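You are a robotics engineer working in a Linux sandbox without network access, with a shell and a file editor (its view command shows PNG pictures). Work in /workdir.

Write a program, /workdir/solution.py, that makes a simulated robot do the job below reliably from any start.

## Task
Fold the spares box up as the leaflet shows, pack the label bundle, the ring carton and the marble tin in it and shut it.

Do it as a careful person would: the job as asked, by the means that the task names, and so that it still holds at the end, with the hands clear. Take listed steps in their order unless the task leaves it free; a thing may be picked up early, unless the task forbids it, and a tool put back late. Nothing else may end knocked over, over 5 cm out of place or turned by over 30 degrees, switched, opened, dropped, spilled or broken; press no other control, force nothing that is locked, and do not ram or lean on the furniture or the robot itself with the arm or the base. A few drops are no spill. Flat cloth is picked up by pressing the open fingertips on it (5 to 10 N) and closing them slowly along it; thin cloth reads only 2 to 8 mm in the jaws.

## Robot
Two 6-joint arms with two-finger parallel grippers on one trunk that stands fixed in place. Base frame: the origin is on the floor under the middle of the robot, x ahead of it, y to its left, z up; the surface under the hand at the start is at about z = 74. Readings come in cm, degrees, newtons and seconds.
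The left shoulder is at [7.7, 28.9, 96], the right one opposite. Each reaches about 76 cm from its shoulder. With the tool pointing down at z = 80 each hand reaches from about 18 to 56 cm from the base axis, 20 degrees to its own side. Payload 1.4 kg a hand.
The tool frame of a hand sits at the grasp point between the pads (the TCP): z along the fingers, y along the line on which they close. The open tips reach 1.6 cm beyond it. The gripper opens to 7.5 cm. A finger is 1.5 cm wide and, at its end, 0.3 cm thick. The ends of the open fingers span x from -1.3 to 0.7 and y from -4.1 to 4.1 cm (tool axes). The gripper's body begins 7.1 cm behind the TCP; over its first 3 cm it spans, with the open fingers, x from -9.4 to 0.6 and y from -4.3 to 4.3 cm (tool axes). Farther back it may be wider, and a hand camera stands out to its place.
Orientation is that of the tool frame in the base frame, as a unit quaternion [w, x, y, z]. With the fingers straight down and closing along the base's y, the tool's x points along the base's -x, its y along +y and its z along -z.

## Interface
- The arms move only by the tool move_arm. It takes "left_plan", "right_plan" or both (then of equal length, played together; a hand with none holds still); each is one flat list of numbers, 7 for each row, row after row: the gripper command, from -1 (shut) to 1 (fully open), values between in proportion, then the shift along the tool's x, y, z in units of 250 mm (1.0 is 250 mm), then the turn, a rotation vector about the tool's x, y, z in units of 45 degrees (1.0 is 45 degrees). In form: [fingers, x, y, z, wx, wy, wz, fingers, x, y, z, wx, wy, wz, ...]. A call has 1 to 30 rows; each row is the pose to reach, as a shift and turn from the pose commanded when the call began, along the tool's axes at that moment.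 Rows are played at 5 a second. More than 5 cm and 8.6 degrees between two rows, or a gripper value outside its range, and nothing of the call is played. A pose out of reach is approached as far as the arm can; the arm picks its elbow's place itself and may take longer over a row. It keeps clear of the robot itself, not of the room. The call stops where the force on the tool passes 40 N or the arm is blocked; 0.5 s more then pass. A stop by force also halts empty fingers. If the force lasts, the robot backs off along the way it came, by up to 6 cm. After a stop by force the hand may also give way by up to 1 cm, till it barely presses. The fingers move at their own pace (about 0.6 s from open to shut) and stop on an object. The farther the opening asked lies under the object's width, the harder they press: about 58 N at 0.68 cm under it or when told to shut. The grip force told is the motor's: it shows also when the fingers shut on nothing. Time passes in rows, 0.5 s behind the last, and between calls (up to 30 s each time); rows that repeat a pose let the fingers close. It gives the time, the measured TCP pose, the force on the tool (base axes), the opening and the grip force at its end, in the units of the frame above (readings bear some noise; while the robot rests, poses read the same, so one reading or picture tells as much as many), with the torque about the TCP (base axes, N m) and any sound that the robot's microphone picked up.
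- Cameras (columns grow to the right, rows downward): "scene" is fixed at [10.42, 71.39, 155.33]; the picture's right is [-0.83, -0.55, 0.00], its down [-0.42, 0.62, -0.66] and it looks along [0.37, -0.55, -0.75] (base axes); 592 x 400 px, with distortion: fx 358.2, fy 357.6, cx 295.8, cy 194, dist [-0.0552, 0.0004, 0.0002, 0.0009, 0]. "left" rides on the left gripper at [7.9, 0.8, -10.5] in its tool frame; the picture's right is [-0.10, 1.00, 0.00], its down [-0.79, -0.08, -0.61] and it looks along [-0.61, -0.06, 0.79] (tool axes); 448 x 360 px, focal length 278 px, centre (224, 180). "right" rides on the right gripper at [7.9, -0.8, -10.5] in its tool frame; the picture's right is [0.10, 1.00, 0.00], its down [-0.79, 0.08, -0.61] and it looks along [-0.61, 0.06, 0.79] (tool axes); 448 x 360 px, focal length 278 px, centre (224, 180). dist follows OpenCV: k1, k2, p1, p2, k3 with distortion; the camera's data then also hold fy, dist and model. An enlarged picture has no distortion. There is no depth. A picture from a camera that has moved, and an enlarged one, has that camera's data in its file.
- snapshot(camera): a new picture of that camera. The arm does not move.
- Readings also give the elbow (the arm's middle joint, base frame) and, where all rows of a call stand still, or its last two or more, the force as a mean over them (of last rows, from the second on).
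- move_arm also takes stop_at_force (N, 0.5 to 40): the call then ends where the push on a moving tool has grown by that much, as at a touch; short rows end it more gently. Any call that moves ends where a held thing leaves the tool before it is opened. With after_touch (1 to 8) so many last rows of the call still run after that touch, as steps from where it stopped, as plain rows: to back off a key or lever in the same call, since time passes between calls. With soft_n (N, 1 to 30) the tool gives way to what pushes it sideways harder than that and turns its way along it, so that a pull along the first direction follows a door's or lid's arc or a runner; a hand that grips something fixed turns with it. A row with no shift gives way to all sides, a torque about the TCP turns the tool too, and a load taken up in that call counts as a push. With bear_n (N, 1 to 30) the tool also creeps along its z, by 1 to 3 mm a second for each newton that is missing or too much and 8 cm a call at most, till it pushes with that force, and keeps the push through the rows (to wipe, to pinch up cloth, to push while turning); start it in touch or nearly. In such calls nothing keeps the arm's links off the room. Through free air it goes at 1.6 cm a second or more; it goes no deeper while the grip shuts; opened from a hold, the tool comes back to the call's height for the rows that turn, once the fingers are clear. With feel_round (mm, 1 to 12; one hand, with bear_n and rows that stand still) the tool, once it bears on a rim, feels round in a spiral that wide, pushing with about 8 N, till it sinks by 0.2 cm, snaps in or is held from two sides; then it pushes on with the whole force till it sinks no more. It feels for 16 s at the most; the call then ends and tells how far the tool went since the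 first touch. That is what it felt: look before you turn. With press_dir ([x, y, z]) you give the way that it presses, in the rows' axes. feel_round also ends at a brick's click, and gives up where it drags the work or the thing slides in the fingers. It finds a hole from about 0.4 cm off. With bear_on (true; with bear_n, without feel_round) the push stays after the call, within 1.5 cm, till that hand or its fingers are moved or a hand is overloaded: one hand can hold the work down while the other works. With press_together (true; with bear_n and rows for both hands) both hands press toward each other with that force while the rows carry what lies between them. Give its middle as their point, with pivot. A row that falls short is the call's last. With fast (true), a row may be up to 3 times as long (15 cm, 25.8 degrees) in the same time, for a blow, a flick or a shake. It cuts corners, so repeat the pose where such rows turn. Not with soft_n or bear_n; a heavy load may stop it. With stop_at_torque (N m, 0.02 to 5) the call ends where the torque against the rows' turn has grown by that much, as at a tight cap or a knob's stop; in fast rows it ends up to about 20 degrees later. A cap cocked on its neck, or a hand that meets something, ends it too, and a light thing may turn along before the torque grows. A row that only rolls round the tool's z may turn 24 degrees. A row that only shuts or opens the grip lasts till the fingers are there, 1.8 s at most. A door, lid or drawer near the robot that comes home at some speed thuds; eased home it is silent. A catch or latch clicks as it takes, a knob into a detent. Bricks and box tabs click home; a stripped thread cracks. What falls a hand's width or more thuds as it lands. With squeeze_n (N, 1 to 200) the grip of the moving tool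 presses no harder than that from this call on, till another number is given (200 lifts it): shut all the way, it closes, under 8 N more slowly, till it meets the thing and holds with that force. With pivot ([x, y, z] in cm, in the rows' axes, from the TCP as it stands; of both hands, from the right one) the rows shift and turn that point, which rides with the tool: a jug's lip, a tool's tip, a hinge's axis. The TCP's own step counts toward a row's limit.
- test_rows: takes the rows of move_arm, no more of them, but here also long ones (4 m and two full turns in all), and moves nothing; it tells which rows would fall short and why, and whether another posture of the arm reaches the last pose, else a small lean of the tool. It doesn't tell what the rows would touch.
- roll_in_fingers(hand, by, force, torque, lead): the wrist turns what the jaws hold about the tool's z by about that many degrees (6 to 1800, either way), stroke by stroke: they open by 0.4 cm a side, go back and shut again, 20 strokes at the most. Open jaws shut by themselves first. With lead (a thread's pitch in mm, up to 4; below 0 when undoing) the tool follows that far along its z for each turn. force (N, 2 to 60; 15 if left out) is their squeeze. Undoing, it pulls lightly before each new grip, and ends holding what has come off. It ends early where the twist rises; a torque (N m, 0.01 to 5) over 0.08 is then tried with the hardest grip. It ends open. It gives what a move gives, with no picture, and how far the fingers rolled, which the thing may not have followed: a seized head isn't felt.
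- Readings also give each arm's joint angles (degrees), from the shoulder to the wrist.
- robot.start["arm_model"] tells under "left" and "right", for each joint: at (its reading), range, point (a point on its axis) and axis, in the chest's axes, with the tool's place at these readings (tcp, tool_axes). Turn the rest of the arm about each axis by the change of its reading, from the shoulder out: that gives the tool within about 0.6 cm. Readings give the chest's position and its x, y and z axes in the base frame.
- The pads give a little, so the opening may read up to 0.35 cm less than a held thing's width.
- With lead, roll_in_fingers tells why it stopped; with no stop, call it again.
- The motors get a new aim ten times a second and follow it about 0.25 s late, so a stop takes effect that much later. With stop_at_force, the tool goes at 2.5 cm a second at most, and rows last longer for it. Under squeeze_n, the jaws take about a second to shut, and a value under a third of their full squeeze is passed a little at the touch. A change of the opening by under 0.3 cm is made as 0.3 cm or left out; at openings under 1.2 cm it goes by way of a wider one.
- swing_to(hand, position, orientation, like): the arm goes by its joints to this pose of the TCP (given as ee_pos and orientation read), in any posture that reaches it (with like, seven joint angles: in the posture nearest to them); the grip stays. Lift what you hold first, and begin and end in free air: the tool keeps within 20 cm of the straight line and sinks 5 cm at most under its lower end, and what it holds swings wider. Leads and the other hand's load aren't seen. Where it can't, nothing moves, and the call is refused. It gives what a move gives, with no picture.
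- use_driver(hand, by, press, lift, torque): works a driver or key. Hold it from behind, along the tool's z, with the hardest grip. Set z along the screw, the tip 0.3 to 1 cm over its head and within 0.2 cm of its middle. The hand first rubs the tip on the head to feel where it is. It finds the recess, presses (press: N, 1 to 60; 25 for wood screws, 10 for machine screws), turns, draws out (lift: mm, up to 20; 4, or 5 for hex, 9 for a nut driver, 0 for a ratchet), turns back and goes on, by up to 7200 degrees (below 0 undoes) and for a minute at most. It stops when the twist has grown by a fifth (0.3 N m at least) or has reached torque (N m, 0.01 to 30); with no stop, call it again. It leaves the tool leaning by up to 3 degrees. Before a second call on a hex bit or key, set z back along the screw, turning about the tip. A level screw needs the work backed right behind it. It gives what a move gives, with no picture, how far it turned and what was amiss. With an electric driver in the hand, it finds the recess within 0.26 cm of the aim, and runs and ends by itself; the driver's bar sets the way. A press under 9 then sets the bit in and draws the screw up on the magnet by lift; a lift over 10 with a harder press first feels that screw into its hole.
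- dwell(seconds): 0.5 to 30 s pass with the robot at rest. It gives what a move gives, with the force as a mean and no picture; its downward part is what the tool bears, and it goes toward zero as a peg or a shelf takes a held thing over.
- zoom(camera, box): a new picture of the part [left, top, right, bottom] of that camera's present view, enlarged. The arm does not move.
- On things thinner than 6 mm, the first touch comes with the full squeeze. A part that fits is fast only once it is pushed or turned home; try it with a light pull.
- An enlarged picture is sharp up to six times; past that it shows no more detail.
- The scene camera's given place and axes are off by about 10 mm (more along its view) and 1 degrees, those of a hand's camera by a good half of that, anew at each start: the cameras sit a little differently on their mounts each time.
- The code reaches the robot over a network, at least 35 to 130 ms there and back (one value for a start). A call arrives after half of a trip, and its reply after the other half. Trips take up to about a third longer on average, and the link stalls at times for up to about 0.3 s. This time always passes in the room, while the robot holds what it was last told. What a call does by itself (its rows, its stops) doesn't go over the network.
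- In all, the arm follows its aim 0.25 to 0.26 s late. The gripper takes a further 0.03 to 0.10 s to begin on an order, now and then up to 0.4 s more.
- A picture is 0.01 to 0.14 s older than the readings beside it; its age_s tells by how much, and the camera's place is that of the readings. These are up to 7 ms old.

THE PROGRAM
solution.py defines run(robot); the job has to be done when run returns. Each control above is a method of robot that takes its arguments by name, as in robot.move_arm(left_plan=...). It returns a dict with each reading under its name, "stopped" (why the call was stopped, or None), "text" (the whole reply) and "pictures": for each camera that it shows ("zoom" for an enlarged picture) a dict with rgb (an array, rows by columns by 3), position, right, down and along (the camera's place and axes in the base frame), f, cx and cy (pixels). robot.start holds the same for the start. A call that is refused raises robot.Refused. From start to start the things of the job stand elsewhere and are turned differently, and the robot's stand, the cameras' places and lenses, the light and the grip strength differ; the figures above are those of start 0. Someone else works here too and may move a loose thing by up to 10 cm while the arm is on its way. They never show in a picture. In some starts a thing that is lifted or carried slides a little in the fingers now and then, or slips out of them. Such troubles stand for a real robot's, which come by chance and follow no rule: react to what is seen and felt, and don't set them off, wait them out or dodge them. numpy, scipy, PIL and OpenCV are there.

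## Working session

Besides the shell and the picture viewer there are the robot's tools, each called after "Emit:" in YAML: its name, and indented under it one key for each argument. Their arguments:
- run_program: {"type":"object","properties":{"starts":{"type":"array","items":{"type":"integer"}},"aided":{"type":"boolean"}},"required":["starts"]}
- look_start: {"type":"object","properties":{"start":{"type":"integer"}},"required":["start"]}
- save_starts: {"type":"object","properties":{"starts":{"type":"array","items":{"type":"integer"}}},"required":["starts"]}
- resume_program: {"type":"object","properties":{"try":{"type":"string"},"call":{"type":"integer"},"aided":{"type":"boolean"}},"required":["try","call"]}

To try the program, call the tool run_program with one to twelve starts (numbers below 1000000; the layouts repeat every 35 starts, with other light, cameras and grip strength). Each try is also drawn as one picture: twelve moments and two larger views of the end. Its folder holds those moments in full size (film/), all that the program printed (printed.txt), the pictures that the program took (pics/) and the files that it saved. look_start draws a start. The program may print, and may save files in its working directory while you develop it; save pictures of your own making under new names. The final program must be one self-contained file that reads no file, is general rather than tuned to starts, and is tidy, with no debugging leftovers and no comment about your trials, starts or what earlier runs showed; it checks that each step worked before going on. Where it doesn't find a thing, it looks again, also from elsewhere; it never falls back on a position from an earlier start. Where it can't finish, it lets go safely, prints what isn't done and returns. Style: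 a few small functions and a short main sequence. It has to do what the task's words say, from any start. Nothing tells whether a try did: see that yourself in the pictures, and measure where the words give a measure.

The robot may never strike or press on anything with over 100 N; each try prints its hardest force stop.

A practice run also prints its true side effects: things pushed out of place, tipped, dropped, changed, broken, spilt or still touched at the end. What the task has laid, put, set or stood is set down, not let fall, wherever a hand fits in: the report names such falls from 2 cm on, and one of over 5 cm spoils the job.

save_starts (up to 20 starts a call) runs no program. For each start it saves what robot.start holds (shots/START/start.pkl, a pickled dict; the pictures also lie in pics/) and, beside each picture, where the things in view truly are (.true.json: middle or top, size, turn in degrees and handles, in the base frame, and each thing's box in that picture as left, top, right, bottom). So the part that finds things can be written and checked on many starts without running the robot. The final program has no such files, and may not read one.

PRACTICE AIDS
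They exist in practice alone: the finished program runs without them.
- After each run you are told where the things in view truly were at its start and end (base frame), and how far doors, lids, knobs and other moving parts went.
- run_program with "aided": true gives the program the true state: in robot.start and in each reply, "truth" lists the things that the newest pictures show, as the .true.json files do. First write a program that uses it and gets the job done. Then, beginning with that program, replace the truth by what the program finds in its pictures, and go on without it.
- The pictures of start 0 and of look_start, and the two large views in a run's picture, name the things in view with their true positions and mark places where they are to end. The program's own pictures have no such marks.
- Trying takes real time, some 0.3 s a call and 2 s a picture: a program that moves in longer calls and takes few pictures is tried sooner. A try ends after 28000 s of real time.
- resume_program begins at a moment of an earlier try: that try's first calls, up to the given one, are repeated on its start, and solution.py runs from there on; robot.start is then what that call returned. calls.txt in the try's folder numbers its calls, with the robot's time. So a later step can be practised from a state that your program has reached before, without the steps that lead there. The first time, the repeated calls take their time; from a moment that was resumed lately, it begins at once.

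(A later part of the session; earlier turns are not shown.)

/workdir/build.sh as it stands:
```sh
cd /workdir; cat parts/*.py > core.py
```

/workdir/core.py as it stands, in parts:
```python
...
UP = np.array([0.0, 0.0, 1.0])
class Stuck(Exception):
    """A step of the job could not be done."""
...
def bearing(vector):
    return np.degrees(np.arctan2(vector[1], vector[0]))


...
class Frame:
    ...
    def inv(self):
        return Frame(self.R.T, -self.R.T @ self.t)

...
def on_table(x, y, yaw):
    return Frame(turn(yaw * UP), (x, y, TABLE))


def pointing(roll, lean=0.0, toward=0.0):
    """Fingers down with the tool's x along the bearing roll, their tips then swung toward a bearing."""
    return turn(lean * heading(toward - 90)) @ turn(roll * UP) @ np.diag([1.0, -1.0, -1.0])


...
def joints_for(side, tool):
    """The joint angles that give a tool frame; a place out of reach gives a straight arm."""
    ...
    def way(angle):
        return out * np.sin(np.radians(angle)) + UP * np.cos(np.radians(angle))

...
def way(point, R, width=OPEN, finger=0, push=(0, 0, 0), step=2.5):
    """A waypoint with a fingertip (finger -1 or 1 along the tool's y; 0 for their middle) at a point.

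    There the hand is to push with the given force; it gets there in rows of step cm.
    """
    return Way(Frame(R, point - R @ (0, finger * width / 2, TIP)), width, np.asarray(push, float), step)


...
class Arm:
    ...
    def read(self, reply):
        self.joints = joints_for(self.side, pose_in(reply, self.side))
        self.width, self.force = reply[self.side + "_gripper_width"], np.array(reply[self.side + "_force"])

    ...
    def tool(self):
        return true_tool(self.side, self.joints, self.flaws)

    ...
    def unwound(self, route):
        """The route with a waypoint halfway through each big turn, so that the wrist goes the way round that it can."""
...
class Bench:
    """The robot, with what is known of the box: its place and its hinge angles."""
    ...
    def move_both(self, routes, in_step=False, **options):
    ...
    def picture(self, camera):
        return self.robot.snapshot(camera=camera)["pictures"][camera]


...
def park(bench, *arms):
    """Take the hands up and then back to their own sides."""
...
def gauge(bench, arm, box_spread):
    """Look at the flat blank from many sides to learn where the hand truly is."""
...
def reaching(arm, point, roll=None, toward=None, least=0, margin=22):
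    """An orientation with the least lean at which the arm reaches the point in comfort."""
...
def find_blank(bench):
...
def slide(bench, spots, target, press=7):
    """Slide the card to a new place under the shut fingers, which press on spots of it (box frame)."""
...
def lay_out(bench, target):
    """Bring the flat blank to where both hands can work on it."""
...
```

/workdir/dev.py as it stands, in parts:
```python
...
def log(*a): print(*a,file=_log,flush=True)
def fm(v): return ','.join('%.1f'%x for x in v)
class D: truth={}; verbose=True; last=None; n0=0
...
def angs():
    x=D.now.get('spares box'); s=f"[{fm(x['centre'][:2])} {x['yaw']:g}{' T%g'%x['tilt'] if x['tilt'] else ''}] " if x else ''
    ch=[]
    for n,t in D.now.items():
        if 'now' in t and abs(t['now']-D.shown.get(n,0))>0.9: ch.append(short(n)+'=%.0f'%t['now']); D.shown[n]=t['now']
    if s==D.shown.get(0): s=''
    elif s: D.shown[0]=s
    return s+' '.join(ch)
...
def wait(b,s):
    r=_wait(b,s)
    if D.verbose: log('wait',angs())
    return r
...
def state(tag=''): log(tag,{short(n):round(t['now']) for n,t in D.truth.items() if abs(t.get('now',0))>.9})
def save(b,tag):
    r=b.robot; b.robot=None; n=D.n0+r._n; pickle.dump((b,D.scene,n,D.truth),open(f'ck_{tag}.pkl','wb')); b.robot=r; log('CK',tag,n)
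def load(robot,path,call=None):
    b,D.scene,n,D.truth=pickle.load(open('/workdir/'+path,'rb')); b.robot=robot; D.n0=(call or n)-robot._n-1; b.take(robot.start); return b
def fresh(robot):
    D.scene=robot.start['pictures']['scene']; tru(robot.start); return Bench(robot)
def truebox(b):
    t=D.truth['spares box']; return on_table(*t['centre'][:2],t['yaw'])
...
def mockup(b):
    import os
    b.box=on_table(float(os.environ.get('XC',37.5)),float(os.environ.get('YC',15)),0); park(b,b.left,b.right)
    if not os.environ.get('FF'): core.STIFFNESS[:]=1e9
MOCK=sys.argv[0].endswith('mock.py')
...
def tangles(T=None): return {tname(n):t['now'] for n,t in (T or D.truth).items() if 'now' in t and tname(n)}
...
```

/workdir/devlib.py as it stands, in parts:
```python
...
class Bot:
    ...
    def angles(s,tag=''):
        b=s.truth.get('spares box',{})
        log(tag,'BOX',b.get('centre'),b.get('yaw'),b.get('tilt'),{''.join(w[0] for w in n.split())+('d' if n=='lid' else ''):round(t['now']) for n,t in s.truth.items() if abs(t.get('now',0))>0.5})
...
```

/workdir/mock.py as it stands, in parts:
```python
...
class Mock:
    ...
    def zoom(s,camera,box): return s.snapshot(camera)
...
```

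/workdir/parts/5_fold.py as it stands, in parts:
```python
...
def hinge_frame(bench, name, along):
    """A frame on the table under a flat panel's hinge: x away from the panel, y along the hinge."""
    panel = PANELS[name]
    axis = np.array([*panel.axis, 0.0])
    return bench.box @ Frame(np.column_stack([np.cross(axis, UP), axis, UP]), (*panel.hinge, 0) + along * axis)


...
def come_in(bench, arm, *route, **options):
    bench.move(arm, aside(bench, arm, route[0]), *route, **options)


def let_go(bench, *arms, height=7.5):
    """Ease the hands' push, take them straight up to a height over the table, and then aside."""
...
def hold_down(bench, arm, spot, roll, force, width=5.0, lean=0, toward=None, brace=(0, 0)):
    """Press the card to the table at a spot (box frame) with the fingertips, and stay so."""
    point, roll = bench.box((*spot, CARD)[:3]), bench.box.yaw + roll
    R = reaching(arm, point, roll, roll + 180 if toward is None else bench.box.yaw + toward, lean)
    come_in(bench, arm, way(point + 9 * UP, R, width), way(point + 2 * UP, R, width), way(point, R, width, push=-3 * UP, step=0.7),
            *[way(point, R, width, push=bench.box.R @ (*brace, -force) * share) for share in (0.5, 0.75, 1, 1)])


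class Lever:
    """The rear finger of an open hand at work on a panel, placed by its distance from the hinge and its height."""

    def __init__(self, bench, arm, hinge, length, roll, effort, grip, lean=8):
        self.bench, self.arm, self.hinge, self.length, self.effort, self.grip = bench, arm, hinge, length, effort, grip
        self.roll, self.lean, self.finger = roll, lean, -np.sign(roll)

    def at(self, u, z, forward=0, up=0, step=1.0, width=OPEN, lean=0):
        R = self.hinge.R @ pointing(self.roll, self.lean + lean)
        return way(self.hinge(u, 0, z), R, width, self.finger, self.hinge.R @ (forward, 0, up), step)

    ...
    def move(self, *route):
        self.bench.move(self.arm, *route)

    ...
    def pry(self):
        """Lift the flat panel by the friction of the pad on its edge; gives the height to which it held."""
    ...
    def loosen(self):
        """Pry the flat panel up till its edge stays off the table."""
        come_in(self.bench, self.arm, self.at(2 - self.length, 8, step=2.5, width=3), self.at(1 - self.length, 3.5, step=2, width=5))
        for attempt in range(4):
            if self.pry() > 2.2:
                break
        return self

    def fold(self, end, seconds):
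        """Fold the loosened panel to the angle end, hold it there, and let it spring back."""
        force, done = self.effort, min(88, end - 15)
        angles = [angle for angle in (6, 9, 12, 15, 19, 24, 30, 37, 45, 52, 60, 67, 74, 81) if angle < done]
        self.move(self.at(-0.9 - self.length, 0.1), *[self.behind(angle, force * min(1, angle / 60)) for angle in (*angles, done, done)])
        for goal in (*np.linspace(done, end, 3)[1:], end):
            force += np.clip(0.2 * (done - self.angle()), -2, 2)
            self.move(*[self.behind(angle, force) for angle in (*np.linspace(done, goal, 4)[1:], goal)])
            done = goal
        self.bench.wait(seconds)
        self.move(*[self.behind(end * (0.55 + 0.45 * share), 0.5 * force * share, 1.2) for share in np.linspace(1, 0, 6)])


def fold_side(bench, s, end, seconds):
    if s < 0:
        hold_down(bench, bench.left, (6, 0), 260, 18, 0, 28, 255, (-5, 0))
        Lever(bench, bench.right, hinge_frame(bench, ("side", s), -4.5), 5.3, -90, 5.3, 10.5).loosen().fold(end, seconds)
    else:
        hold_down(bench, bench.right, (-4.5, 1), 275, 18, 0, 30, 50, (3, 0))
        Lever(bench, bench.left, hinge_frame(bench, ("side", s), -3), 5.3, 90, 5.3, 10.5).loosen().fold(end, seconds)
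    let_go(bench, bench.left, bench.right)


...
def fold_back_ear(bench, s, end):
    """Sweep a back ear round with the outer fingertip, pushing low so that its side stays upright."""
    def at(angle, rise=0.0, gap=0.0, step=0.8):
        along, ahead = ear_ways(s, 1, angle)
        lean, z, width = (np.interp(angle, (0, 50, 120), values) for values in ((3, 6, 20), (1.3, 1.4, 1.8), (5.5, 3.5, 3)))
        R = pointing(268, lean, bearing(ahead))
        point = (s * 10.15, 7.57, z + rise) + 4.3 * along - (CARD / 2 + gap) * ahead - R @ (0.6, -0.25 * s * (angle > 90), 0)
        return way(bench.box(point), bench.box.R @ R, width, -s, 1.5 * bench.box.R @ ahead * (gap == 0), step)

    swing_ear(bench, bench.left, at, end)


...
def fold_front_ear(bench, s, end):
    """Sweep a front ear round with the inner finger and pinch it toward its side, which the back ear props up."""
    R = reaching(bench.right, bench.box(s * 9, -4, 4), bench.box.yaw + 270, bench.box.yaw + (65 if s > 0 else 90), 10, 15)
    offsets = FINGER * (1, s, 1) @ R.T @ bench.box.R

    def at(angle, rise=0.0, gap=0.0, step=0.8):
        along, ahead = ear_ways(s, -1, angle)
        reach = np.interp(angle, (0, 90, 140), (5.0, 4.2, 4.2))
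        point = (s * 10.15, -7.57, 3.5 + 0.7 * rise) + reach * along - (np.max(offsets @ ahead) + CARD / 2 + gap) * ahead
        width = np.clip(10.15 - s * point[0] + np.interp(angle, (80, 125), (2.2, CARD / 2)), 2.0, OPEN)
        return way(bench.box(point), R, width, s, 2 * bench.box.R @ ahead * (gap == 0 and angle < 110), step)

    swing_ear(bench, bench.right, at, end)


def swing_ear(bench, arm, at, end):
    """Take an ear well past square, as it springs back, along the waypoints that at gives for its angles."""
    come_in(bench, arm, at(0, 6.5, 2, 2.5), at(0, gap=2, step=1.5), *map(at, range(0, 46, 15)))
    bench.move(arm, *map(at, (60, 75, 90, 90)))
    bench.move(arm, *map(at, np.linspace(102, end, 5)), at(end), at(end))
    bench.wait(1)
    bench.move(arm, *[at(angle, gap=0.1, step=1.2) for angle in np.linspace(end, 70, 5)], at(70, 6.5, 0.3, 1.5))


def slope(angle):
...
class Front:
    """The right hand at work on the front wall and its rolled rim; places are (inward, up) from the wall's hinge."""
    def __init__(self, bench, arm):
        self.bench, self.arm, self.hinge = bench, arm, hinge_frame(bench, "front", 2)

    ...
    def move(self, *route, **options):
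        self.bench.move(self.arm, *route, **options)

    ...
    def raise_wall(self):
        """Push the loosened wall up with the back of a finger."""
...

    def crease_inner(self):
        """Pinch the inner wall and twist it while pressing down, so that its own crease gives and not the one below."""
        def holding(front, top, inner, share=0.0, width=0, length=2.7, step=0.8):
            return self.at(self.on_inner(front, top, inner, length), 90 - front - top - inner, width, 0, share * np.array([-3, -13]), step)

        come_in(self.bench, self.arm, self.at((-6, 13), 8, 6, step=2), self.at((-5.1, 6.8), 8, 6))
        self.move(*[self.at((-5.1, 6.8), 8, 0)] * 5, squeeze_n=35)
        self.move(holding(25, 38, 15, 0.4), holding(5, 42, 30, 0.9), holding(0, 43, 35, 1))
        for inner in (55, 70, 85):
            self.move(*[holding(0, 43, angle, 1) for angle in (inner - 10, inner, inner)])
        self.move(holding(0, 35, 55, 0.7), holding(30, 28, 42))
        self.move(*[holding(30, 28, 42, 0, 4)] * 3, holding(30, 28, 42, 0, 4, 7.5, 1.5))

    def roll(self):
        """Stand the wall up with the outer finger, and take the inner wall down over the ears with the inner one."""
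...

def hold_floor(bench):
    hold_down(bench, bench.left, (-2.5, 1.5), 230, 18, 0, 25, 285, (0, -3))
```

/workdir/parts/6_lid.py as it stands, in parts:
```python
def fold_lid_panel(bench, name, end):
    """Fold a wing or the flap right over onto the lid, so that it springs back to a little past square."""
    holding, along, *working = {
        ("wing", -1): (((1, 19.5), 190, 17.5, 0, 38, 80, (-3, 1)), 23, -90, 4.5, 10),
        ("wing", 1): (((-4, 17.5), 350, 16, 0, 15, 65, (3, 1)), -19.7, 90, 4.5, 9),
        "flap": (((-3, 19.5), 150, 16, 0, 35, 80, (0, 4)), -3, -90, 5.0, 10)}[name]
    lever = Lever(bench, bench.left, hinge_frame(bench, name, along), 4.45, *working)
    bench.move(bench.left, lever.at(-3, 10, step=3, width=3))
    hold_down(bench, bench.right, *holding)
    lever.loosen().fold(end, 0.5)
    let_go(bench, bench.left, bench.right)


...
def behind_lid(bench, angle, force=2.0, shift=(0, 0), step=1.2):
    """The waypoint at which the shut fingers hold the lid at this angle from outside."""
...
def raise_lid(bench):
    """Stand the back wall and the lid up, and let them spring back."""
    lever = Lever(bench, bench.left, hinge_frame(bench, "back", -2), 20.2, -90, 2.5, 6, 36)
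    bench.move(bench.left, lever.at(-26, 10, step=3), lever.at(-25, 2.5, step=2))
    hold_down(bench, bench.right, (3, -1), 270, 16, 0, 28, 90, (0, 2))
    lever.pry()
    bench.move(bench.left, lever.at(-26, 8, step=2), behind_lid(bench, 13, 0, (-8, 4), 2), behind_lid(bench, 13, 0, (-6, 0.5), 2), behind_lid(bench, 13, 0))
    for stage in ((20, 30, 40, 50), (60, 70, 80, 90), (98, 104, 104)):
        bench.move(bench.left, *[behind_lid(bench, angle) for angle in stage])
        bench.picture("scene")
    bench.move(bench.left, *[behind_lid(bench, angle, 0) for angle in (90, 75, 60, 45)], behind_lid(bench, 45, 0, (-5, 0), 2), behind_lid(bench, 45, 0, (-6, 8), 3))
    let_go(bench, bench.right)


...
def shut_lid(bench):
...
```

```bash
cd /workdir; python3 - <<'E'
s=open('parts/5_fold.py').read()
s=s.replace('''    def __init__(self, bench, arm, hinge, length, roll, effort, grip, lean=8):
        self.bench, self.arm, self.hinge, self.length, self.effort, self.grip = bench, arm, hinge, length, effort, grip
        self.roll, self.lean, self.finger = roll, lean, -np.sign(roll)
''','''    def __init__(self, bench, arm, name, along, length, roll, effort, grip, lean=8):
        self.bench, self.arm, self.hinge, self.flat = bench, arm, hinge_frame(bench, name, along), bench.angles.get(name, 0) < 9
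        self.length, self.roll, self.effort, self.grip, self.lean, self.finger = length, roll, effort, grip, lean, -np.sign(roll)
''')
s=s.replace('''        """Pry the flat panel up till its edge stays off the table."""
        come_in(self.bench, self.arm, self.at(2 - self.length, 8, step=2.5, width=3), self.at(1 - self.length, 3.5, step=2, width=5))
        for attempt in range(4):
            if self.pry() > 2.2:
                break
        return self
''','''        """Pry the panel up, if it is still flat, till its edge stays off the table."""
        if not self.flat:
            come_in(self.bench, self.arm, self.at(-0.9 - self.length, 9, step=2.5), self.at(-0.9 - self.length, 2, step=1.5))
            return self
        come_in(self.bench, self.arm, self.at(2 - self.length, 8, step=2.5, width=3), self.at(1 - self.length, 3.5, step=2, width=5))
        if not any(self.pry() > 2.2 for attempt in range(3)):
            raise Stuck("the finger slips off the card's edge")
        return self
''')
s=s.replace("def fold(self, end, seconds):","def fold(self, end):").replace("self.bench.wait(seconds)","self.bench.wait(1)")
s=s.replace("def fold_side(bench, s, end, seconds):","def fold_side(bench, s, end):")
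s=s.replace('hinge_frame(bench, ("side", s), -4.5), 5.3, -90, 5.3, 10.5).loosen().fold(end, seconds)','("side", s), -4.5, 5.3, -90, 5.3, 10.5).loosen().fold(end)')
s=s.replace('hinge_frame(bench, ("side", s), -3), 5.3, 90, 5.3, 10.5).loosen().fold(end, seconds)','("side", s), -3, 5.3, 90, 5.3, 10.5).loosen().fold(end)')
s=s.replace('''    swing_ear(bench, bench.left, at, end)
''','''    hold_down(bench, bench.right, (2, -16), 180, 10)
    swing_ear(bench, bench.left, at, end)
''').replace('''    swing_ear(bench, bench.right, at, end)
''','''    hold_down(bench, bench.left, (-2, 15), 190, 10)
    swing_ear(bench, bench.right, at, end)
''')
s=s.replace("at(70, 6.5, 0.3, 1.5))\n","at(70, 6.5, 0.3, 1.5))\n    let_go(bench, bench.left, bench.right, height=9)\n")
s=s.replace('''    def crease_inner(self):
        """Pinch the inner wall and twist it while pressing down, so that its own crease gives and not the one below."""''','''    def crease_rim(self):
        """Pinch the inner wall and twist it while pressing down, so that the rim's creases give and not the one below."""''')
s=s.replace('''def hold_floor(bench):
    hold_down(bench, bench.left, (-2.5, 1.5), 230, 18, 0, 25, 285, (0, -3))''','''    def square_up(self):
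        """Squeeze the two walls together, which squares the rim and brings the tabs over their slots."""
        for lean in (0, -4, -5):
            self.move(*[self.at((0.35, 1.0), lean, 0)] * 6, squeeze_n=200)
        self.move(*[self.at((0.35, 1.0), 0, 4)] * 4, self.at((0.35, 8), 0, 4))


def hold_floor(bench):
    hold_down(bench, bench.left, (-2.5, 1.5), 230, 18, 0, 25, 285, (0, -3))


def raise_front(bench):
    hold_floor(bench)
    Lever(bench, bench.right, "front", 2, 11.2, 90, 3.4, 13).loosen()
    Front(bench, bench.right).raise_wall()
    let_go(bench, bench.left, bench.right, height=11)


def crease_front(bench):
    park(bench, bench.right)
    Front(bench, bench.left).crease_rim()
    let_go(bench, bench.left, height=11)


def roll_front(bench):
    hold_floor(bench)
    front = Front(bench, bench.right)
    front.roll()
    front.square_up()
    let_go(bench, bench.left, bench.right, height=9)


def latch_front(bench):
    """Press on the front wall's rim; tells whether both tabs were heard to click home."""
    rim, R = bench.box(0, -7.4, 5.7), bench.box.R @ pointing(90)
    park(bench, bench.right)
    come_in(bench, bench.left, way(rim + 3 * UP, R, 5), way(rim + 0.8 * UP, R, 5, step=0.7))
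    heard = bench.move(bench.left, *[way(rim, R, 5, push=-force * UP) for force in np.repeat((5, 10, 16, 24, 32), 3)])
    let_go(bench, bench.left, height=10)
    return heard.count("click") >= 2


''')
open('parts/5_fold.py','w').write(s)
s=open('parts/6_lid.py').read()
s=s.replace("hinge_frame(bench, name, along), 4.45, *working)","name, along, 4.45, *working)").replace("fold(end, 0.5)","fold(end)")
s=s.replace('hinge_frame(bench, "back", -2), 20.2, -90','"back", -2, 20.2, -90')
s=s.replace('        bench.picture("scene")\n','').replace('    bench.picture("scene")\n','')
s=s.replace('''    for stage in ((20, 30, 40, 50), (60, 70, 80, 90), (98, 104, 104)):
        bench.move(bench.left, *[behind_lid(bench, angle) for angle in stage])
''','''    bench.move(bench.left, *[behind_lid(bench, angle) for angle in (*range(20, 91, 10), 90)])
''').replace("(90, 75, 60, 45)], behind","(75, 60, 45)], behind")
open('parts/6_lid.py','w').write(s)
E
cat > parts/4z_survey.py <<'E'
def look_down(bench, arm, y):
    """The waypoint from which a hand's camera looks down on the box, from beyond its own end."""
    point, s = bench.box(0, y, 17), 1 if arm.side == "left" else -1
    return way(point, reaching(arm, point, bench.box.yaw + 180 - 80 * s, bearing(bench.box(6, y - 10 * s, 0) - point) if s > 0 else None, 12), step=3)


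def survey(bench, y=14):
    """Look at the box with both hands' cameras, and update its place and hinge angles."""
    views = {bench.left: y, bench.right: -13} if y else {bench.right: -13}
    bench.move_both({arm: arm.unwound([look_down(bench, arm, y)]) for arm, y in views.items()})
    measure_box(bench, {arm: bench.picture(arm.side) for arm in views})


E
cat > parts/8_job.py <<'E'
# ---------------------------------------------------------------- the job

def achieve(bench, what, done, step, y=14, tries=4):
    """Repeat a step, with a look at the box after each time, till it is seen to be done."""
    for attempt in range(tries):
        if done():
            return
        try:
            step()
        except Stuck as why:
            print(f"Trying again to {what}: {why}")
            let_go(bench, bench.left, bench.right, height=12)
        survey(bench, y)
    if not done():
        raise Stuck(f"couldn't {what}")


def crease(bench, name, fold, least, end, y=14):
    """Fold a panel so far that it stays at the angle least or more; each time a little farther."""
    def step():
        nonlocal end
        rest = bench.angles.get(name, 0)
        end = min(end + (least + 3 - rest) * 1.5 * (rest > least - 20), 178)
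        bench.angles[name] = rest
        fold(end)

    achieve(bench, f"fold the {name if isinstance(name, str) else name[0]}", lambda: bench.angles.get(name, 0) >= least, step, y)


def fold_sides(bench):
    for s in (-1, 1):
        crease(bench, ("side", s), lambda end: fold_side(bench, s, end), 74, 144)


def fold_ears(bench):
    for s in (-1, 1):
        crease(bench, ("ear", s, 1), lambda end: fold_back_ear(bench, s, end), 84, 166)
    for s in (-1, 1):
        crease(bench, ("ear", s, -1), lambda end: fold_front_ear(bench, s, end), 78, 158)


def fold_front(bench):
    achieve(bench, "raise the front wall", lambda: bench.angles.get("front", 0) > 15, lambda: raise_front(bench))
    achieve(bench, "crease the front wall's rim", lambda: bench.angles.get("top", 0) > 30, lambda: crease_front(bench), tries=2)
    achieve(bench, "roll the inner wall in", lambda: bench.angles.get("top", 0) + bench.angles.get("inner", 0) > 165, lambda: roll_front(bench))
    if not latch_front(bench):
        raise Stuck("the front wall's tabs didn't click home")
    survey(bench)


def shift_tray(bench, target):
    def step():
        slide(bench, {bench.left: (0, 24), bench.right: (0, 0)}, target)
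        let_go(bench, bench.left, bench.right)

    achieve(bench, "slide the box along", lambda: np.linalg.norm((bench.box.t - target.t) * (1, 0.5, 0)) < 1.2 and abs(bench.box.yaw) < 4, step, 27)


def fold_lid_panels(bench):
    for name, least, end in ((("wing", -1), 87, 174), (("wing", 1), 87, 174), ("flap", 48, 106)):
        crease(bench, name, lambda end: fold_lid_panel(bench, name, end), least, end, 33)
E
cat >> dev.py <<'E'

def measure_cheat(b,pics):
    if MOCK: return
    for p in D.pics[-len(pics):]: p['survey']=True
    v=D.verbose; D.verbose=False; x=b.robot.zoom(camera='scene',box=[0,0,592,400]) if False else None
    if not hasattr(b,'off'): b.off=b.box@truebox(b).inv; log('off',fm(b.box.t-truebox(b).t),b.box.yaw-truebox(b).yaw)
    b.box=b.off@truebox(b); b.angles=tangles(); D.now=dict(D.truth); D.verbose=v
    for p in D.pics[-len(pics):]: p['true']=(b.box,dict(b.angles))
    log(D.n0+b.robot._n,'survey',angs())
E
sh build.sh
cat > solution.py <<'E'
import sys; sys.path.insert(0,'/workdir')
from dev import *
core.measure_box=measure_cheat
@guard
def run(robot):
    b=fresh(robot); D.verbose=False
    if MOCK:
        mockup(b)
        def once(b,what,done,step,y=14,tries=4): step(); survey(b,y)
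        core.achieve=once; core.latch_front=lambda b,f=core.latch_front: f(b) or True
    else:
        find_blank(b); log('found',fm(b.box.t),b.box.yaw,angs())
        lay_out(b,on_table(37.5,15,0)); log('laid',fm(b.box.t),b.box.yaw,angs())
        park(b,b.right); gauge(b,b.left,2.5); park(b,b.left); gauge(b,b.right,.01); park(b,b.right)
    survey(b); save(b,'cal'); D.verbose=not MOCK
    fold_sides(b); save(b,'sides')
    fold_ears(b); save(b,'ears')
    fold_front(b); save(b,'front')
    shift_tray(b,on_table(37.2,3,0)); save(b,'shifted')
    fold_lid_panels(b); save(b,'wings')
    raise_lid(b); survey(b,None); save(b,'raised')
    shut_lid(b); survey(b); state()
E
FF=1 GAP=2.0 python3 mock.py 17 | tail -30; tail -3 tmp/log.txt
```

```text
call 15 hands 1.7 18 fore wrist
call 16 hands 1.8 0 fore wrist
call 25 hands -1.0 10 body wrist
start 17 calls 253
CK wings 214
CK raised 229
 {}
```

```bash
cd /workdir; sed -i 's/views = {bench.left: y, bench.right: -13} if y else {bench.right: -13}/views = {bench.left: y, bench.right: -14} if y else {bench.right: -14}/; s/y=14/y=18/; s/if s > 0 else None, 12)/if s > 0 else None, 16)/' parts/4z_survey.py parts/8_job.py solution.py; sh build.sh; FF=1 GAP=2.0 python3 mock.py 17 | tail -30; python3 - <<'E'
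import sys; sys.argv=['mock.py']
import pickle
from core import *
np.set_printoptions(precision=1,suppress=True)
class R: start=pickle.load(open('shots/17/start.pkl','rb'))
b=Bench(R)
for yc,ys in ((15,(18,)),(3,(18,27,33))):
  b.box=on_table(37.5,yc,0)
  for a,y in [(b.left,y) for y in ys]+[(b.right,-14)]:
    w=look_down(b,a,y); c=b.box.inv@w.tool@a.mount
    pts=[c.t+(d:=c.R@((u-224)/278,(v-180)/278,1))*(-c.t[2]/d[2]) for u,v in ((0,0),(448,0),(0,150),(448,150),(224,230))]
    print(yc,a.side,y,c.t,joints_for(a.side,w.tool),*[p[:2] for p in pts])
E
```

```text
call 15 hands 1.7 18 fore wrist
call 16 hands 1.8 0 fore wrist
start 17 calls 254
15 left 18 [-2.2 28.6 26.7] [  5.9   4.8 111.1  57.2 -14.5  85.1] [-15.9  18.7] [23.2 20.6] [-23.9   2.1] [40.3 -0.1] [  5.7 -22.2]
15 right -14 [ -2.8 -24.1  26.9] [ 48.   30.9  77.5  55.6  -1.  -32.1] [ 25.6 -17.1] [-14.5 -15.5] [43.9  4.6] [-21.4  -0.4] [ 6.7 23. ]
3 left 18 [-2.2 28.6 26.7] [-16.8   6.  110.1  52.  -10.7  62.1] [-15.9  18.7] [23.2 20.6] [-23.9   2.1] [40.3 -0.1] [  5.7 -22.2]
3 left 27 [-2.2 37.6 26.7] [  0.2   4.1 111.9  55.6 -13.7  79.2] [-15.9  27.7] [23.2 29.6] [-23.9  11.1] [40.3  8.9] [  5.7 -13.2]
3 left 33 [-2.2 43.6 26.7] [ 11.6   6.2 109.5  58.9 -15.1  90.9] [-15.9  33.7] [23.2 35.6] [-23.9  17.1] [40.3 14.9] [ 5.7 -7.2]
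3 right -14 [ -3.3 -23.6  27.3] [ 36.6  13.2 102.6  48.3  -1.5 -43.6] [ 27.5 -18. ] [-13.7 -16.4] [46.3  4.2] [-19.7  -2.3] [ 7.1 19.5]
```

Emit:
run_program:
  starts: [17,0,6,12]
  aided: true

```text
start 17: the program ran to its end; ended at 598 s after 255 calls; force stops 1, the hardest at 46 N; side effects: none; picture: runs/088_start17/film.png
truly, at the start (base frame, cm): spares box middle [37.7, 15.2, 74.1], turned -9.0 degrees; label bundle middle [38.2, -11.5, 74.9], turned -142.0 degrees; spares box inside top [37.8, 15.3, 74.3], turned -9.0 degrees; ring carton middle [27.7, -28.0, 75.0], turned -120.0 degrees; marble tin middle [27.5, -10.7, 75.0], turned -42.0 degrees; spares box back wall middle [39.4, 25.6, 74.1], turned to 0.0 degrees (shut 90.0, open 0.0); spares box left side middle [25.1, 17.2, 74.1], turned to 0.0 degrees (shut 90.0, open 0.0); spares box front wall middle [36.1, 4.7, 74.1], turned to -0.0 degrees (shut 90.0, open 0.0); spares box left back ear middle [26.7, 27.5, 74.1], turned to 0.0 degrees (shut 90.0, open 0.0); spares box wall top middle [35.6, 1.8, 74.1], turned to -0.0 degrees (shut 90.0, open 0.0); spares box right side middle [50.4, 13.2, 74.1], turned to 0.0 degrees (shut 90.0, open 0.0); spares box left front ear middle [23.4, 6.8, 74.1], turned to -0.0 degrees (shut 90.0, open 0.0); spares box inner wall middle [35.1, -1.1, 74.1], turned to 0.0 degrees (shut 90.0, open 0.0); spares box right back ear middle [52.0, 23.6, 74.1], turned to 0.0 degrees (shut 90.0, open 0.0); spares box right front ear middle [48.7, 2.8, 74.1], turned to -0.0 degrees (shut 90.0, open 0.0); spares box lid middle [40.9, 35.6, 74.1], turned to 0.0 degrees (shut 90.0, open 0.0)
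truly, at the end (base frame, cm): spares box middle [39.2, 0.9, 74.2], turned -3.0 degrees; label bundle middle [39.6, -10.9, 74.9], turned 177.0 degrees; spares box inside top [39.2, 1.1, 74.3], turned -3.0 degrees; ring carton middle [27.7, -28.0, 75.0], turned -120.0 degrees; marble tin middle [27.4, -11.4, 75.0], turned -44.0 degrees; spares box inner wall middle [38.6, -11.0, 80.8], turned to 58.3 degrees (shut 90.0, open 0.0); spares box wall top middle [38.6, -11.2, 78.0], turned to -1.7 degrees (shut 90.0, open 0.0); spares box front wall middle [38.7, -9.0, 76.0], turned to 42.5 degrees (shut 90.0, open 0.0); spares box left front ear middle [31.0, -6.7, 77.3], turned to 81.3 degrees (shut 90.0, open 0.0); spares box right front ear middle [46.6, -7.1, 77.3], turned to 87.7 degrees (shut 90.0, open 0.0); spares box lid middle [40.2, 21.5, 74.1], turned to 0.0 degrees (shut 90.0, open 0.0); spares box left side middle [28.6, 1.4, 76.8], turned to 79.4 degrees (shut 90.0, open 0.0); spares box right side middle [49.9, 0.4, 76.8], turned to 78.2 degrees (shut 90.0, open 0.0); spares box lid flap middle [40.6, 31.1, 74.2], turned to 0.6 degrees (shut 90.0, open 0.0); spares box left lid wing middle [28.5, 22.4, 74.2], turned to 0.2 degrees (shut 90.0, open 0.0); spares box back wall middle [39.7, 11.5, 74.2], turned to -0.0 degrees (shut 90.0, open 0.0)
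truly, parts that move: spares box back wall turns from 90 (shut) to 0 (open) degrees: 0 at the start, -0.3 to 2.9 on the way, -0 at the end; spares box left side turns from 90 (shut) to 0 (open) degrees: 0 at the start, 0 to 140.6 on the way, 79.4 at the end; spares box front wall turns from 90 (shut) to 0 (open) degrees: -0 at the start, -0 to 96.4 on the way, 42.5 at the end; spares box left back ear turns from 90 (shut) to 0 (open) degrees: 0 at the start, -12.3 to 164.6 on the way, 90.6 at the end; spares box wall top turns from 90 (shut) to 0 (open) degrees: -0 at the start, -18 to 85.8 on the way, -1.7 at the end; spares box right side turns from 90 (shut) to 0 (open) degrees: 0 at the start, 0 to 137.7 on the way, 78.2 at the end; spares box left front ear turns from 90 (shut) to 0 (open) degrees: -0 at the start, -12.4 to 148.8 on the way, 81.3 at the end; spares box inner wall turns from 90 (shut) to 0 (open) degrees: 0 at the start, 0 to 126.9 on the way, 58.3 at the end
Trying again to raise the front wall: the finger slips off the card's edge
Trying again to roll the inner wall in: stopped in row 15 (left hand): the force on the tool passed its limit at 46 N (the readings are from after the stop); the commanded pose is now the measured one

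start 0: the program ran to its end; ended at 664 s after 280 calls; force stops 1, the hardest at 43 N; side effects: none; picture: runs/088_start0/film.png
truly, at the start (base frame, cm): spares box middle [41.7, 13.0, 74.1], turned 29.0 degrees; label bundle middle [62.3, -26.2, 74.9], turned 152.0 degrees; spares box inside top [41.7, 13.2, 74.3], turned 29.0 degrees; ring carton middle [43.5, -22.5, 75.0], turned 95.0 degrees; marble tin middle [30.0, -28.0, 75.0], turned -134.0 degrees; spares box left side middle [30.6, 6.8, 74.1], turned to 0.0 degrees (shut 90.0, open 0.0); spindle gear middle [43.9, -33.5, 77.5], turned -90.0 degrees; spares box left back ear middle [25.4, 15.9, 74.1], turned to 0.0 degrees (shut 90.0, open 0.0); spares box back wall middle [36.6, 22.3, 74.1], turned to -0.0 degrees (shut 90.0, open 0.0); big gear middle [34.4, -41.5, 77.0], turned -90.0 degrees; spares box left front ear middle [35.7, -2.4, 74.1], turned to -0.0 degrees (shut 90.0, open 0.0); spares box front wall middle [46.9, 3.8, 74.1], turned to -0.0 degrees (shut 90.0, open 0.0); spindle gear middle [52.4, -33.5, 77.5], turned -90.0 degrees; spares box left lid wing middle [21.3, 25.6, 74.1], turned to 0.0 degrees (shut 90.0, open 0.0); spares box wall top middle [48.4, 1.2, 74.1], turned to -0.0 degrees (shut 90.0, open 0.0); idler gear middle [45.4, -42.5, 75.4], turned -90.0 degrees
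truly, at the end (base frame, cm): spares box middle [40.9, 3.1, 74.2], turned 11.0 degrees; label bundle middle [62.3, -26.2, 74.9], turned 152.0 degrees; spares box inside top [40.9, 3.3, 74.3], turned 11.0 degrees; ring carton middle [43.5, -22.5, 75.0], turned 95.0 degrees; marble tin middle [30.0, -28.0, 75.0], turned -134.0 degrees; spares box inner wall middle [42.7, -6.2, 80.3], turned to 71.7 degrees (shut 90.0, open 0.0); spares box wall top middle [43.1, -8.2, 78.4], turned to 24.9 degrees (shut 90.0, open 0.0); spares box front wall middle [42.7, -6.4, 76.1], turned to 48.2 degrees (shut 90.0, open 0.0); spares box left front ear middle [34.7, -6.2, 77.3], turned to 80.5 degrees (shut 90.0, open 0.0); spares box right front ear middle [50.0, -2.9, 77.4], turned to 88.3 degrees (shut 90.0, open 0.0); spares box lid middle [37.0, 23.4, 74.1], turned to 0.0 degrees (shut 90.0, open 0.0); spares box left side middle [30.4, 1.2, 76.8], turned to 79.3 degrees (shut 90.0, open 0.0); spares box right side middle [51.4, 5.2, 76.8], turned to 78.1 degrees (shut 90.0, open 0.0); spares box right back ear middle [47.1, 12.4, 77.3], turned to 83.3 degrees (shut 90.0, open 0.0); spares box back wall middle [38.9, 13.5, 74.1], turned to -0.0 degrees (shut 90.0, open 0.0); spares box left back ear middle [31.9, 9.1, 77.3], turned to 90.3 degrees (shut 90.0, open 0.0)
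truly, parts that move: spares box left side turns from 90 (shut) to 0 (open) degrees: 0 at the start, 0 to 140.6 on the way, 79.3 at the end; spares box left back ear turns from 90 (shut) to 0 (open) degrees: 0 at the start, -12.3 to 164.4 on the way, 90.3 at the end; spares box back wall turns from 90 (shut) to 0 (open) degrees: -0 at the start, -0.6 to 4.1 on the way, -0 at the end; spares box left front ear turns from 90 (shut) to 0 (open) degrees: -0 at the start, -12.3 to 148.8 on the way, 80.5 at the end; spares box front wall turns from 90 (shut) to 0 (open) degrees: -0 at the start, -0 to 91.8 on the way, 48.2 at the end; spares box left lid wing turns from 90 (shut) to 0 (open) degrees: 0 at the start, 0 to 0.1 on the way, 0 at the end; spares box wall top turns from 90 (shut) to 0 (open) degrees: -0 at the start, -7.7 to 114 on the way, 24.9 at the end; spares box lid turns from 90 (shut) to 0 (open) degrees: -0 at the start, -0.2 to 2 on the way, 0 at the end
Trying again to roll the inner wall in: stopped in row 15 (left hand): the force on the tool passed its limit at 43 N (the readings are from after the stop); the commanded pose is now the measured one

start 6: the program ran to its end; ended at 47 s after 28 calls; force stops 0; side effects: none; picture: runs/088_start6/film.png
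truly, at the start (base frame, cm): spares box middle [40.2, 6.3, 74.1], turned 14.0 degrees; label bundle middle [55.2, -16.8, 74.9], turned -139.0 degrees; spares box inside top [40.2, 6.4, 74.3], turned 14.0 degrees; ring carton middle [44.0, -24.4, 75.0], turned -12.0 degrees; marble tin middle [31.1, -27.8, 75.0], turned -100.0 degrees; spares box left side middle [27.8, 3.2, 74.1], turned to 0.0 degrees (shut 90.0, open 0.0); spares box left back ear middle [25.3, 13.4, 74.1], turned to 0.0 degrees (shut 90.0, open 0.0); spares box left front ear middle [30.3, -7.0, 74.1], turned to -0.0 degrees (shut 90.0, open 0.0); spares box inner wall middle [44.1, -9.8, 74.1], turned to -0.0 degrees (shut 90.0, open 0.0); spares box wall top middle [43.4, -6.9, 74.1], turned to -0.0 degrees (shut 90.0, open 0.0); spares box back wall middle [37.7, 16.5, 74.1], turned to -0.0 degrees (shut 90.0, open 0.0); spares box front wall middle [42.7, -4.0, 74.1], turned to -0.0 degrees (shut 90.0, open 0.0); spindle gear middle [43.9, -38.5, 77.5], turned -90.0 degrees; spares box left lid wing middle [23.8, 23.8, 74.1], turned to 0.0 degrees (shut 90.0, open 0.0); spares box lid middle [35.3, 26.3, 74.1], turned to -0.0 degrees (shut 90.0, open 0.0); spindle gear middle [52.4, -38.5, 77.5], turned -90.0 degrees
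truly, at the end (base frame, cm): spares box middle [36.8, 13.6, 74.2], turned 3.0 degrees; label bundle middle [55.2, -16.8, 74.9], turned -139.0 degrees; spares box inside top [36.8, 13.8, 74.3], turned 3.0 degrees; ring carton middle [44.0, -24.4, 75.0], turned -12.0 degrees; marble tin middle [31.1, -27.8, 75.0], turned -100.0 degrees; spares box right lid wing middle [47.6, 35.1, 74.2], turned to 0.0 degrees (shut 90.0, open 0.0); spares box lid middle [35.9, 34.2, 74.1], turned to 0.0 degrees (shut 90.0, open 0.0); spares box right back ear middle [49.1, 24.7, 74.2], turned to 0.0 degrees (shut 90.0, open 0.0); spares box lid flap middle [35.4, 43.8, 74.2], turned to 0.0 degrees (shut 90.0, open 0.0); spares box back wall middle [36.3, 24.2, 74.2], turned to -0.0 degrees (shut 90.0, open 0.0); spindle gear middle [43.9, -38.5, 77.5], turned -90.0 degrees; big gear middle [34.4, -46.5, 77.0], turned -90.0 degrees; filling nozzle middle [45.9, 53.0, 76.5], turned -90.0 degrees; filling nozzle middle [38.4, 53.0, 76.5], turned -90.0 degrees; filling nozzle middle [53.4, 53.0, 76.5], turned -90.0 degrees; spares box left lid wing middle [24.1, 34.0, 74.2], turned to 0.1 degrees (shut 90.0, open 0.0)
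truly, parts that move: spares box left side turns from 90 (shut) to 0 (open) degrees: 0 at the start, 0 to 0 on the way, 0 at the end; spares box left back ear turns from 90 (shut) to 0 (open) degrees: 0 at the start, 0 to 0 on the way, 0 at the end; spares box left front ear turns from 90 (shut) to 0 (open) degrees: -0 at the start, -0 to -0 on the way, 0 at the end; spares box inner wall turns from 90 (shut) to 0 (open) degrees: -0 at the start, -0 to -0 on the way, 0 at the end; spares box wall top turns from 90 (shut) to 0 (open) degrees: -0 at the start, -0 to -0 on the way, -0 at the end; spares box back wall turns from 90 (shut) to 0 (open) degrees: -0 at the start, -0 to -0 on the way, -0 at the end; spares box front wall turns from 90 (shut) to 0 (open) degrees: -0 at the start, -0 to -0 on the way, -0 at the end; spares box left lid wing turns from 90 (shut) to 0 (open) degrees: 0 at the start, 0 to 0.1 on the way, 0.1 at the end

start 12: the program ran to its end; ended at 738 s after 297 calls; force stops 0; side effects: none; picture: runs/088_start12/film.png
truly, at the start (base frame, cm): spares box middle [37.0, 8.7, 74.1], turned -16.0 degrees; label bundle middle [49.8, -15.4, 74.9], turned -49.0 degrees; spares box inside top [37.1, 8.8, 74.3], turned -16.0 degrees; ring carton middle [26.5, -29.8, 75.0], turned 70.0 degrees; marble tin middle [33.3, -19.5, 75.0], turned 25.0 degrees; spindle gear middle [38.9, -33.5, 77.5], turned -90.0 degrees; spares box left front ear middle [21.8, 2.2, 74.1], turned to -0.0 degrees (shut 90.0, open 0.0); spares box left side middle [24.7, 12.3, 74.1], turned to 0.0 degrees (shut 90.0, open 0.0); spares box inner wall middle [32.4, -7.2, 74.1], turned to -0.0 degrees (shut 90.0, open 0.0); spindle gear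 middle [47.4, -33.5, 77.5], turned -90.0 degrees; spares box front wall middle [34.0, -1.5, 74.1], turned to -0.0 degrees (shut 90.0, open 0.0); spares box wall top middle [33.2, -4.3, 74.1], turned to -0.0 degrees (shut 90.0, open 0.0); big gear middle [29.4, -41.5, 77.0], turned -90.0 degrees; spares box left back ear middle [27.7, 22.4, 74.1], turned to 0.0 degrees (shut 90.0, open 0.0); idler gear middle [40.4, -42.5, 75.4], turned -90.0 degrees; spares box right front ear middle [46.3, -5.0, 74.1], turned to -0.0 degrees (shut 90.0, open 0.0)
truly, at the end (base frame, cm): spares box middle [40.2, 6.4, 74.2], turned -5.0 degrees; label bundle middle [49.8, -15.4, 74.9], turned -49.0 degrees; spares box inside top [40.2, 6.5, 74.3], turned -5.0 degrees; ring carton middle [26.5, -29.8, 75.0], turned 70.0 degrees; marble tin middle [33.3, -19.5, 75.0], turned 25.0 degrees; spares box wall top middle [39.6, -1.2, 79.4], turned to 90.9 degrees (shut 90.0, open 0.0); spares box front wall middle [39.5, -1.5, 76.8], turned to 89.5 degrees (shut 90.0, open 0.0); spares box inner wall middle [39.6, -0.8, 76.8], turned to 88.4 degrees (shut 90.0, open 0.0); spares box lid flap middle [42.7, 36.5, 74.2], turned to 0.0 degrees (shut 90.0, open 0.0); spares box lid middle [41.9, 26.9, 74.1], turned to 0.0 degrees (shut 90.0, open 0.0); spares box left side middle [30.1, 7.2, 76.8], turned to 89.3 degrees (shut 90.0, open 0.0); spares box left lid wing middle [30.3, 28.2, 74.2], turned to 0.0 degrees (shut 90.0, open 0.0); spares box right side middle [50.4, 5.5, 76.8], turned to 89.3 degrees (shut 90.0, open 0.0); filling nozzle middle [40.9, 58.0, 76.5], turned -90.0 degrees; spares box right lid wing middle [53.7, 26.3, 74.2], turned to 0.1 degrees (shut 90.0, open 0.0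); filling nozzle middle [48.4, 58.0, 76.5], turned -90.0 degrees
truly, parts that move: spares box left front ear turns from 90 (shut) to 0 (open) degrees: -0 at the start, -11.8 to 153.6 on the way, 89.6 at the end; spares box left side turns from 90 (shut) to 0 (open) degrees: 0 at the start, 0 to 140.3 on the way, 89.3 at the end; spares box inner wall turns from 90 (shut) to 0 (open) degrees: -0 at the start, -0 to 110.6 on the way, 88.4 at the end; spares box front wall turns from 90 (shut) to 0 (open) degrees: -0 at the start, -0 to 91.6 on the way, 89.5 at the end; spares box wall top turns from 90 (shut) to 0 (open) degrees: -0 at the start, -0 to 111.6 on the way, 90.9 at the end; spares box left back ear turns from 90 (shut) to 0 (open) degrees: 0 at the start, -11.7 to 166.6 on the way, 93 at the end; spares box right front ear turns from 90 (shut) to 0 (open) degrees: -0 at the start, -12.6 to 158.2 on the way, 89.6 at the end; spares box back wall turns from 90 (shut) to 0 (open) degrees: -0 at the start, -0.1 to -0 on the way, -0 at the end
Trying again to fold the wing: the finger slips off the card's edge
Trying again to fold the wing: the finger slips off the card's edge
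Trying again to fold the wing: stopped in row 11 (right hand): the arm was blocked; the commanded pose is now the measured one
Trying again to fold the wing: the finger slips off the card's edge
```

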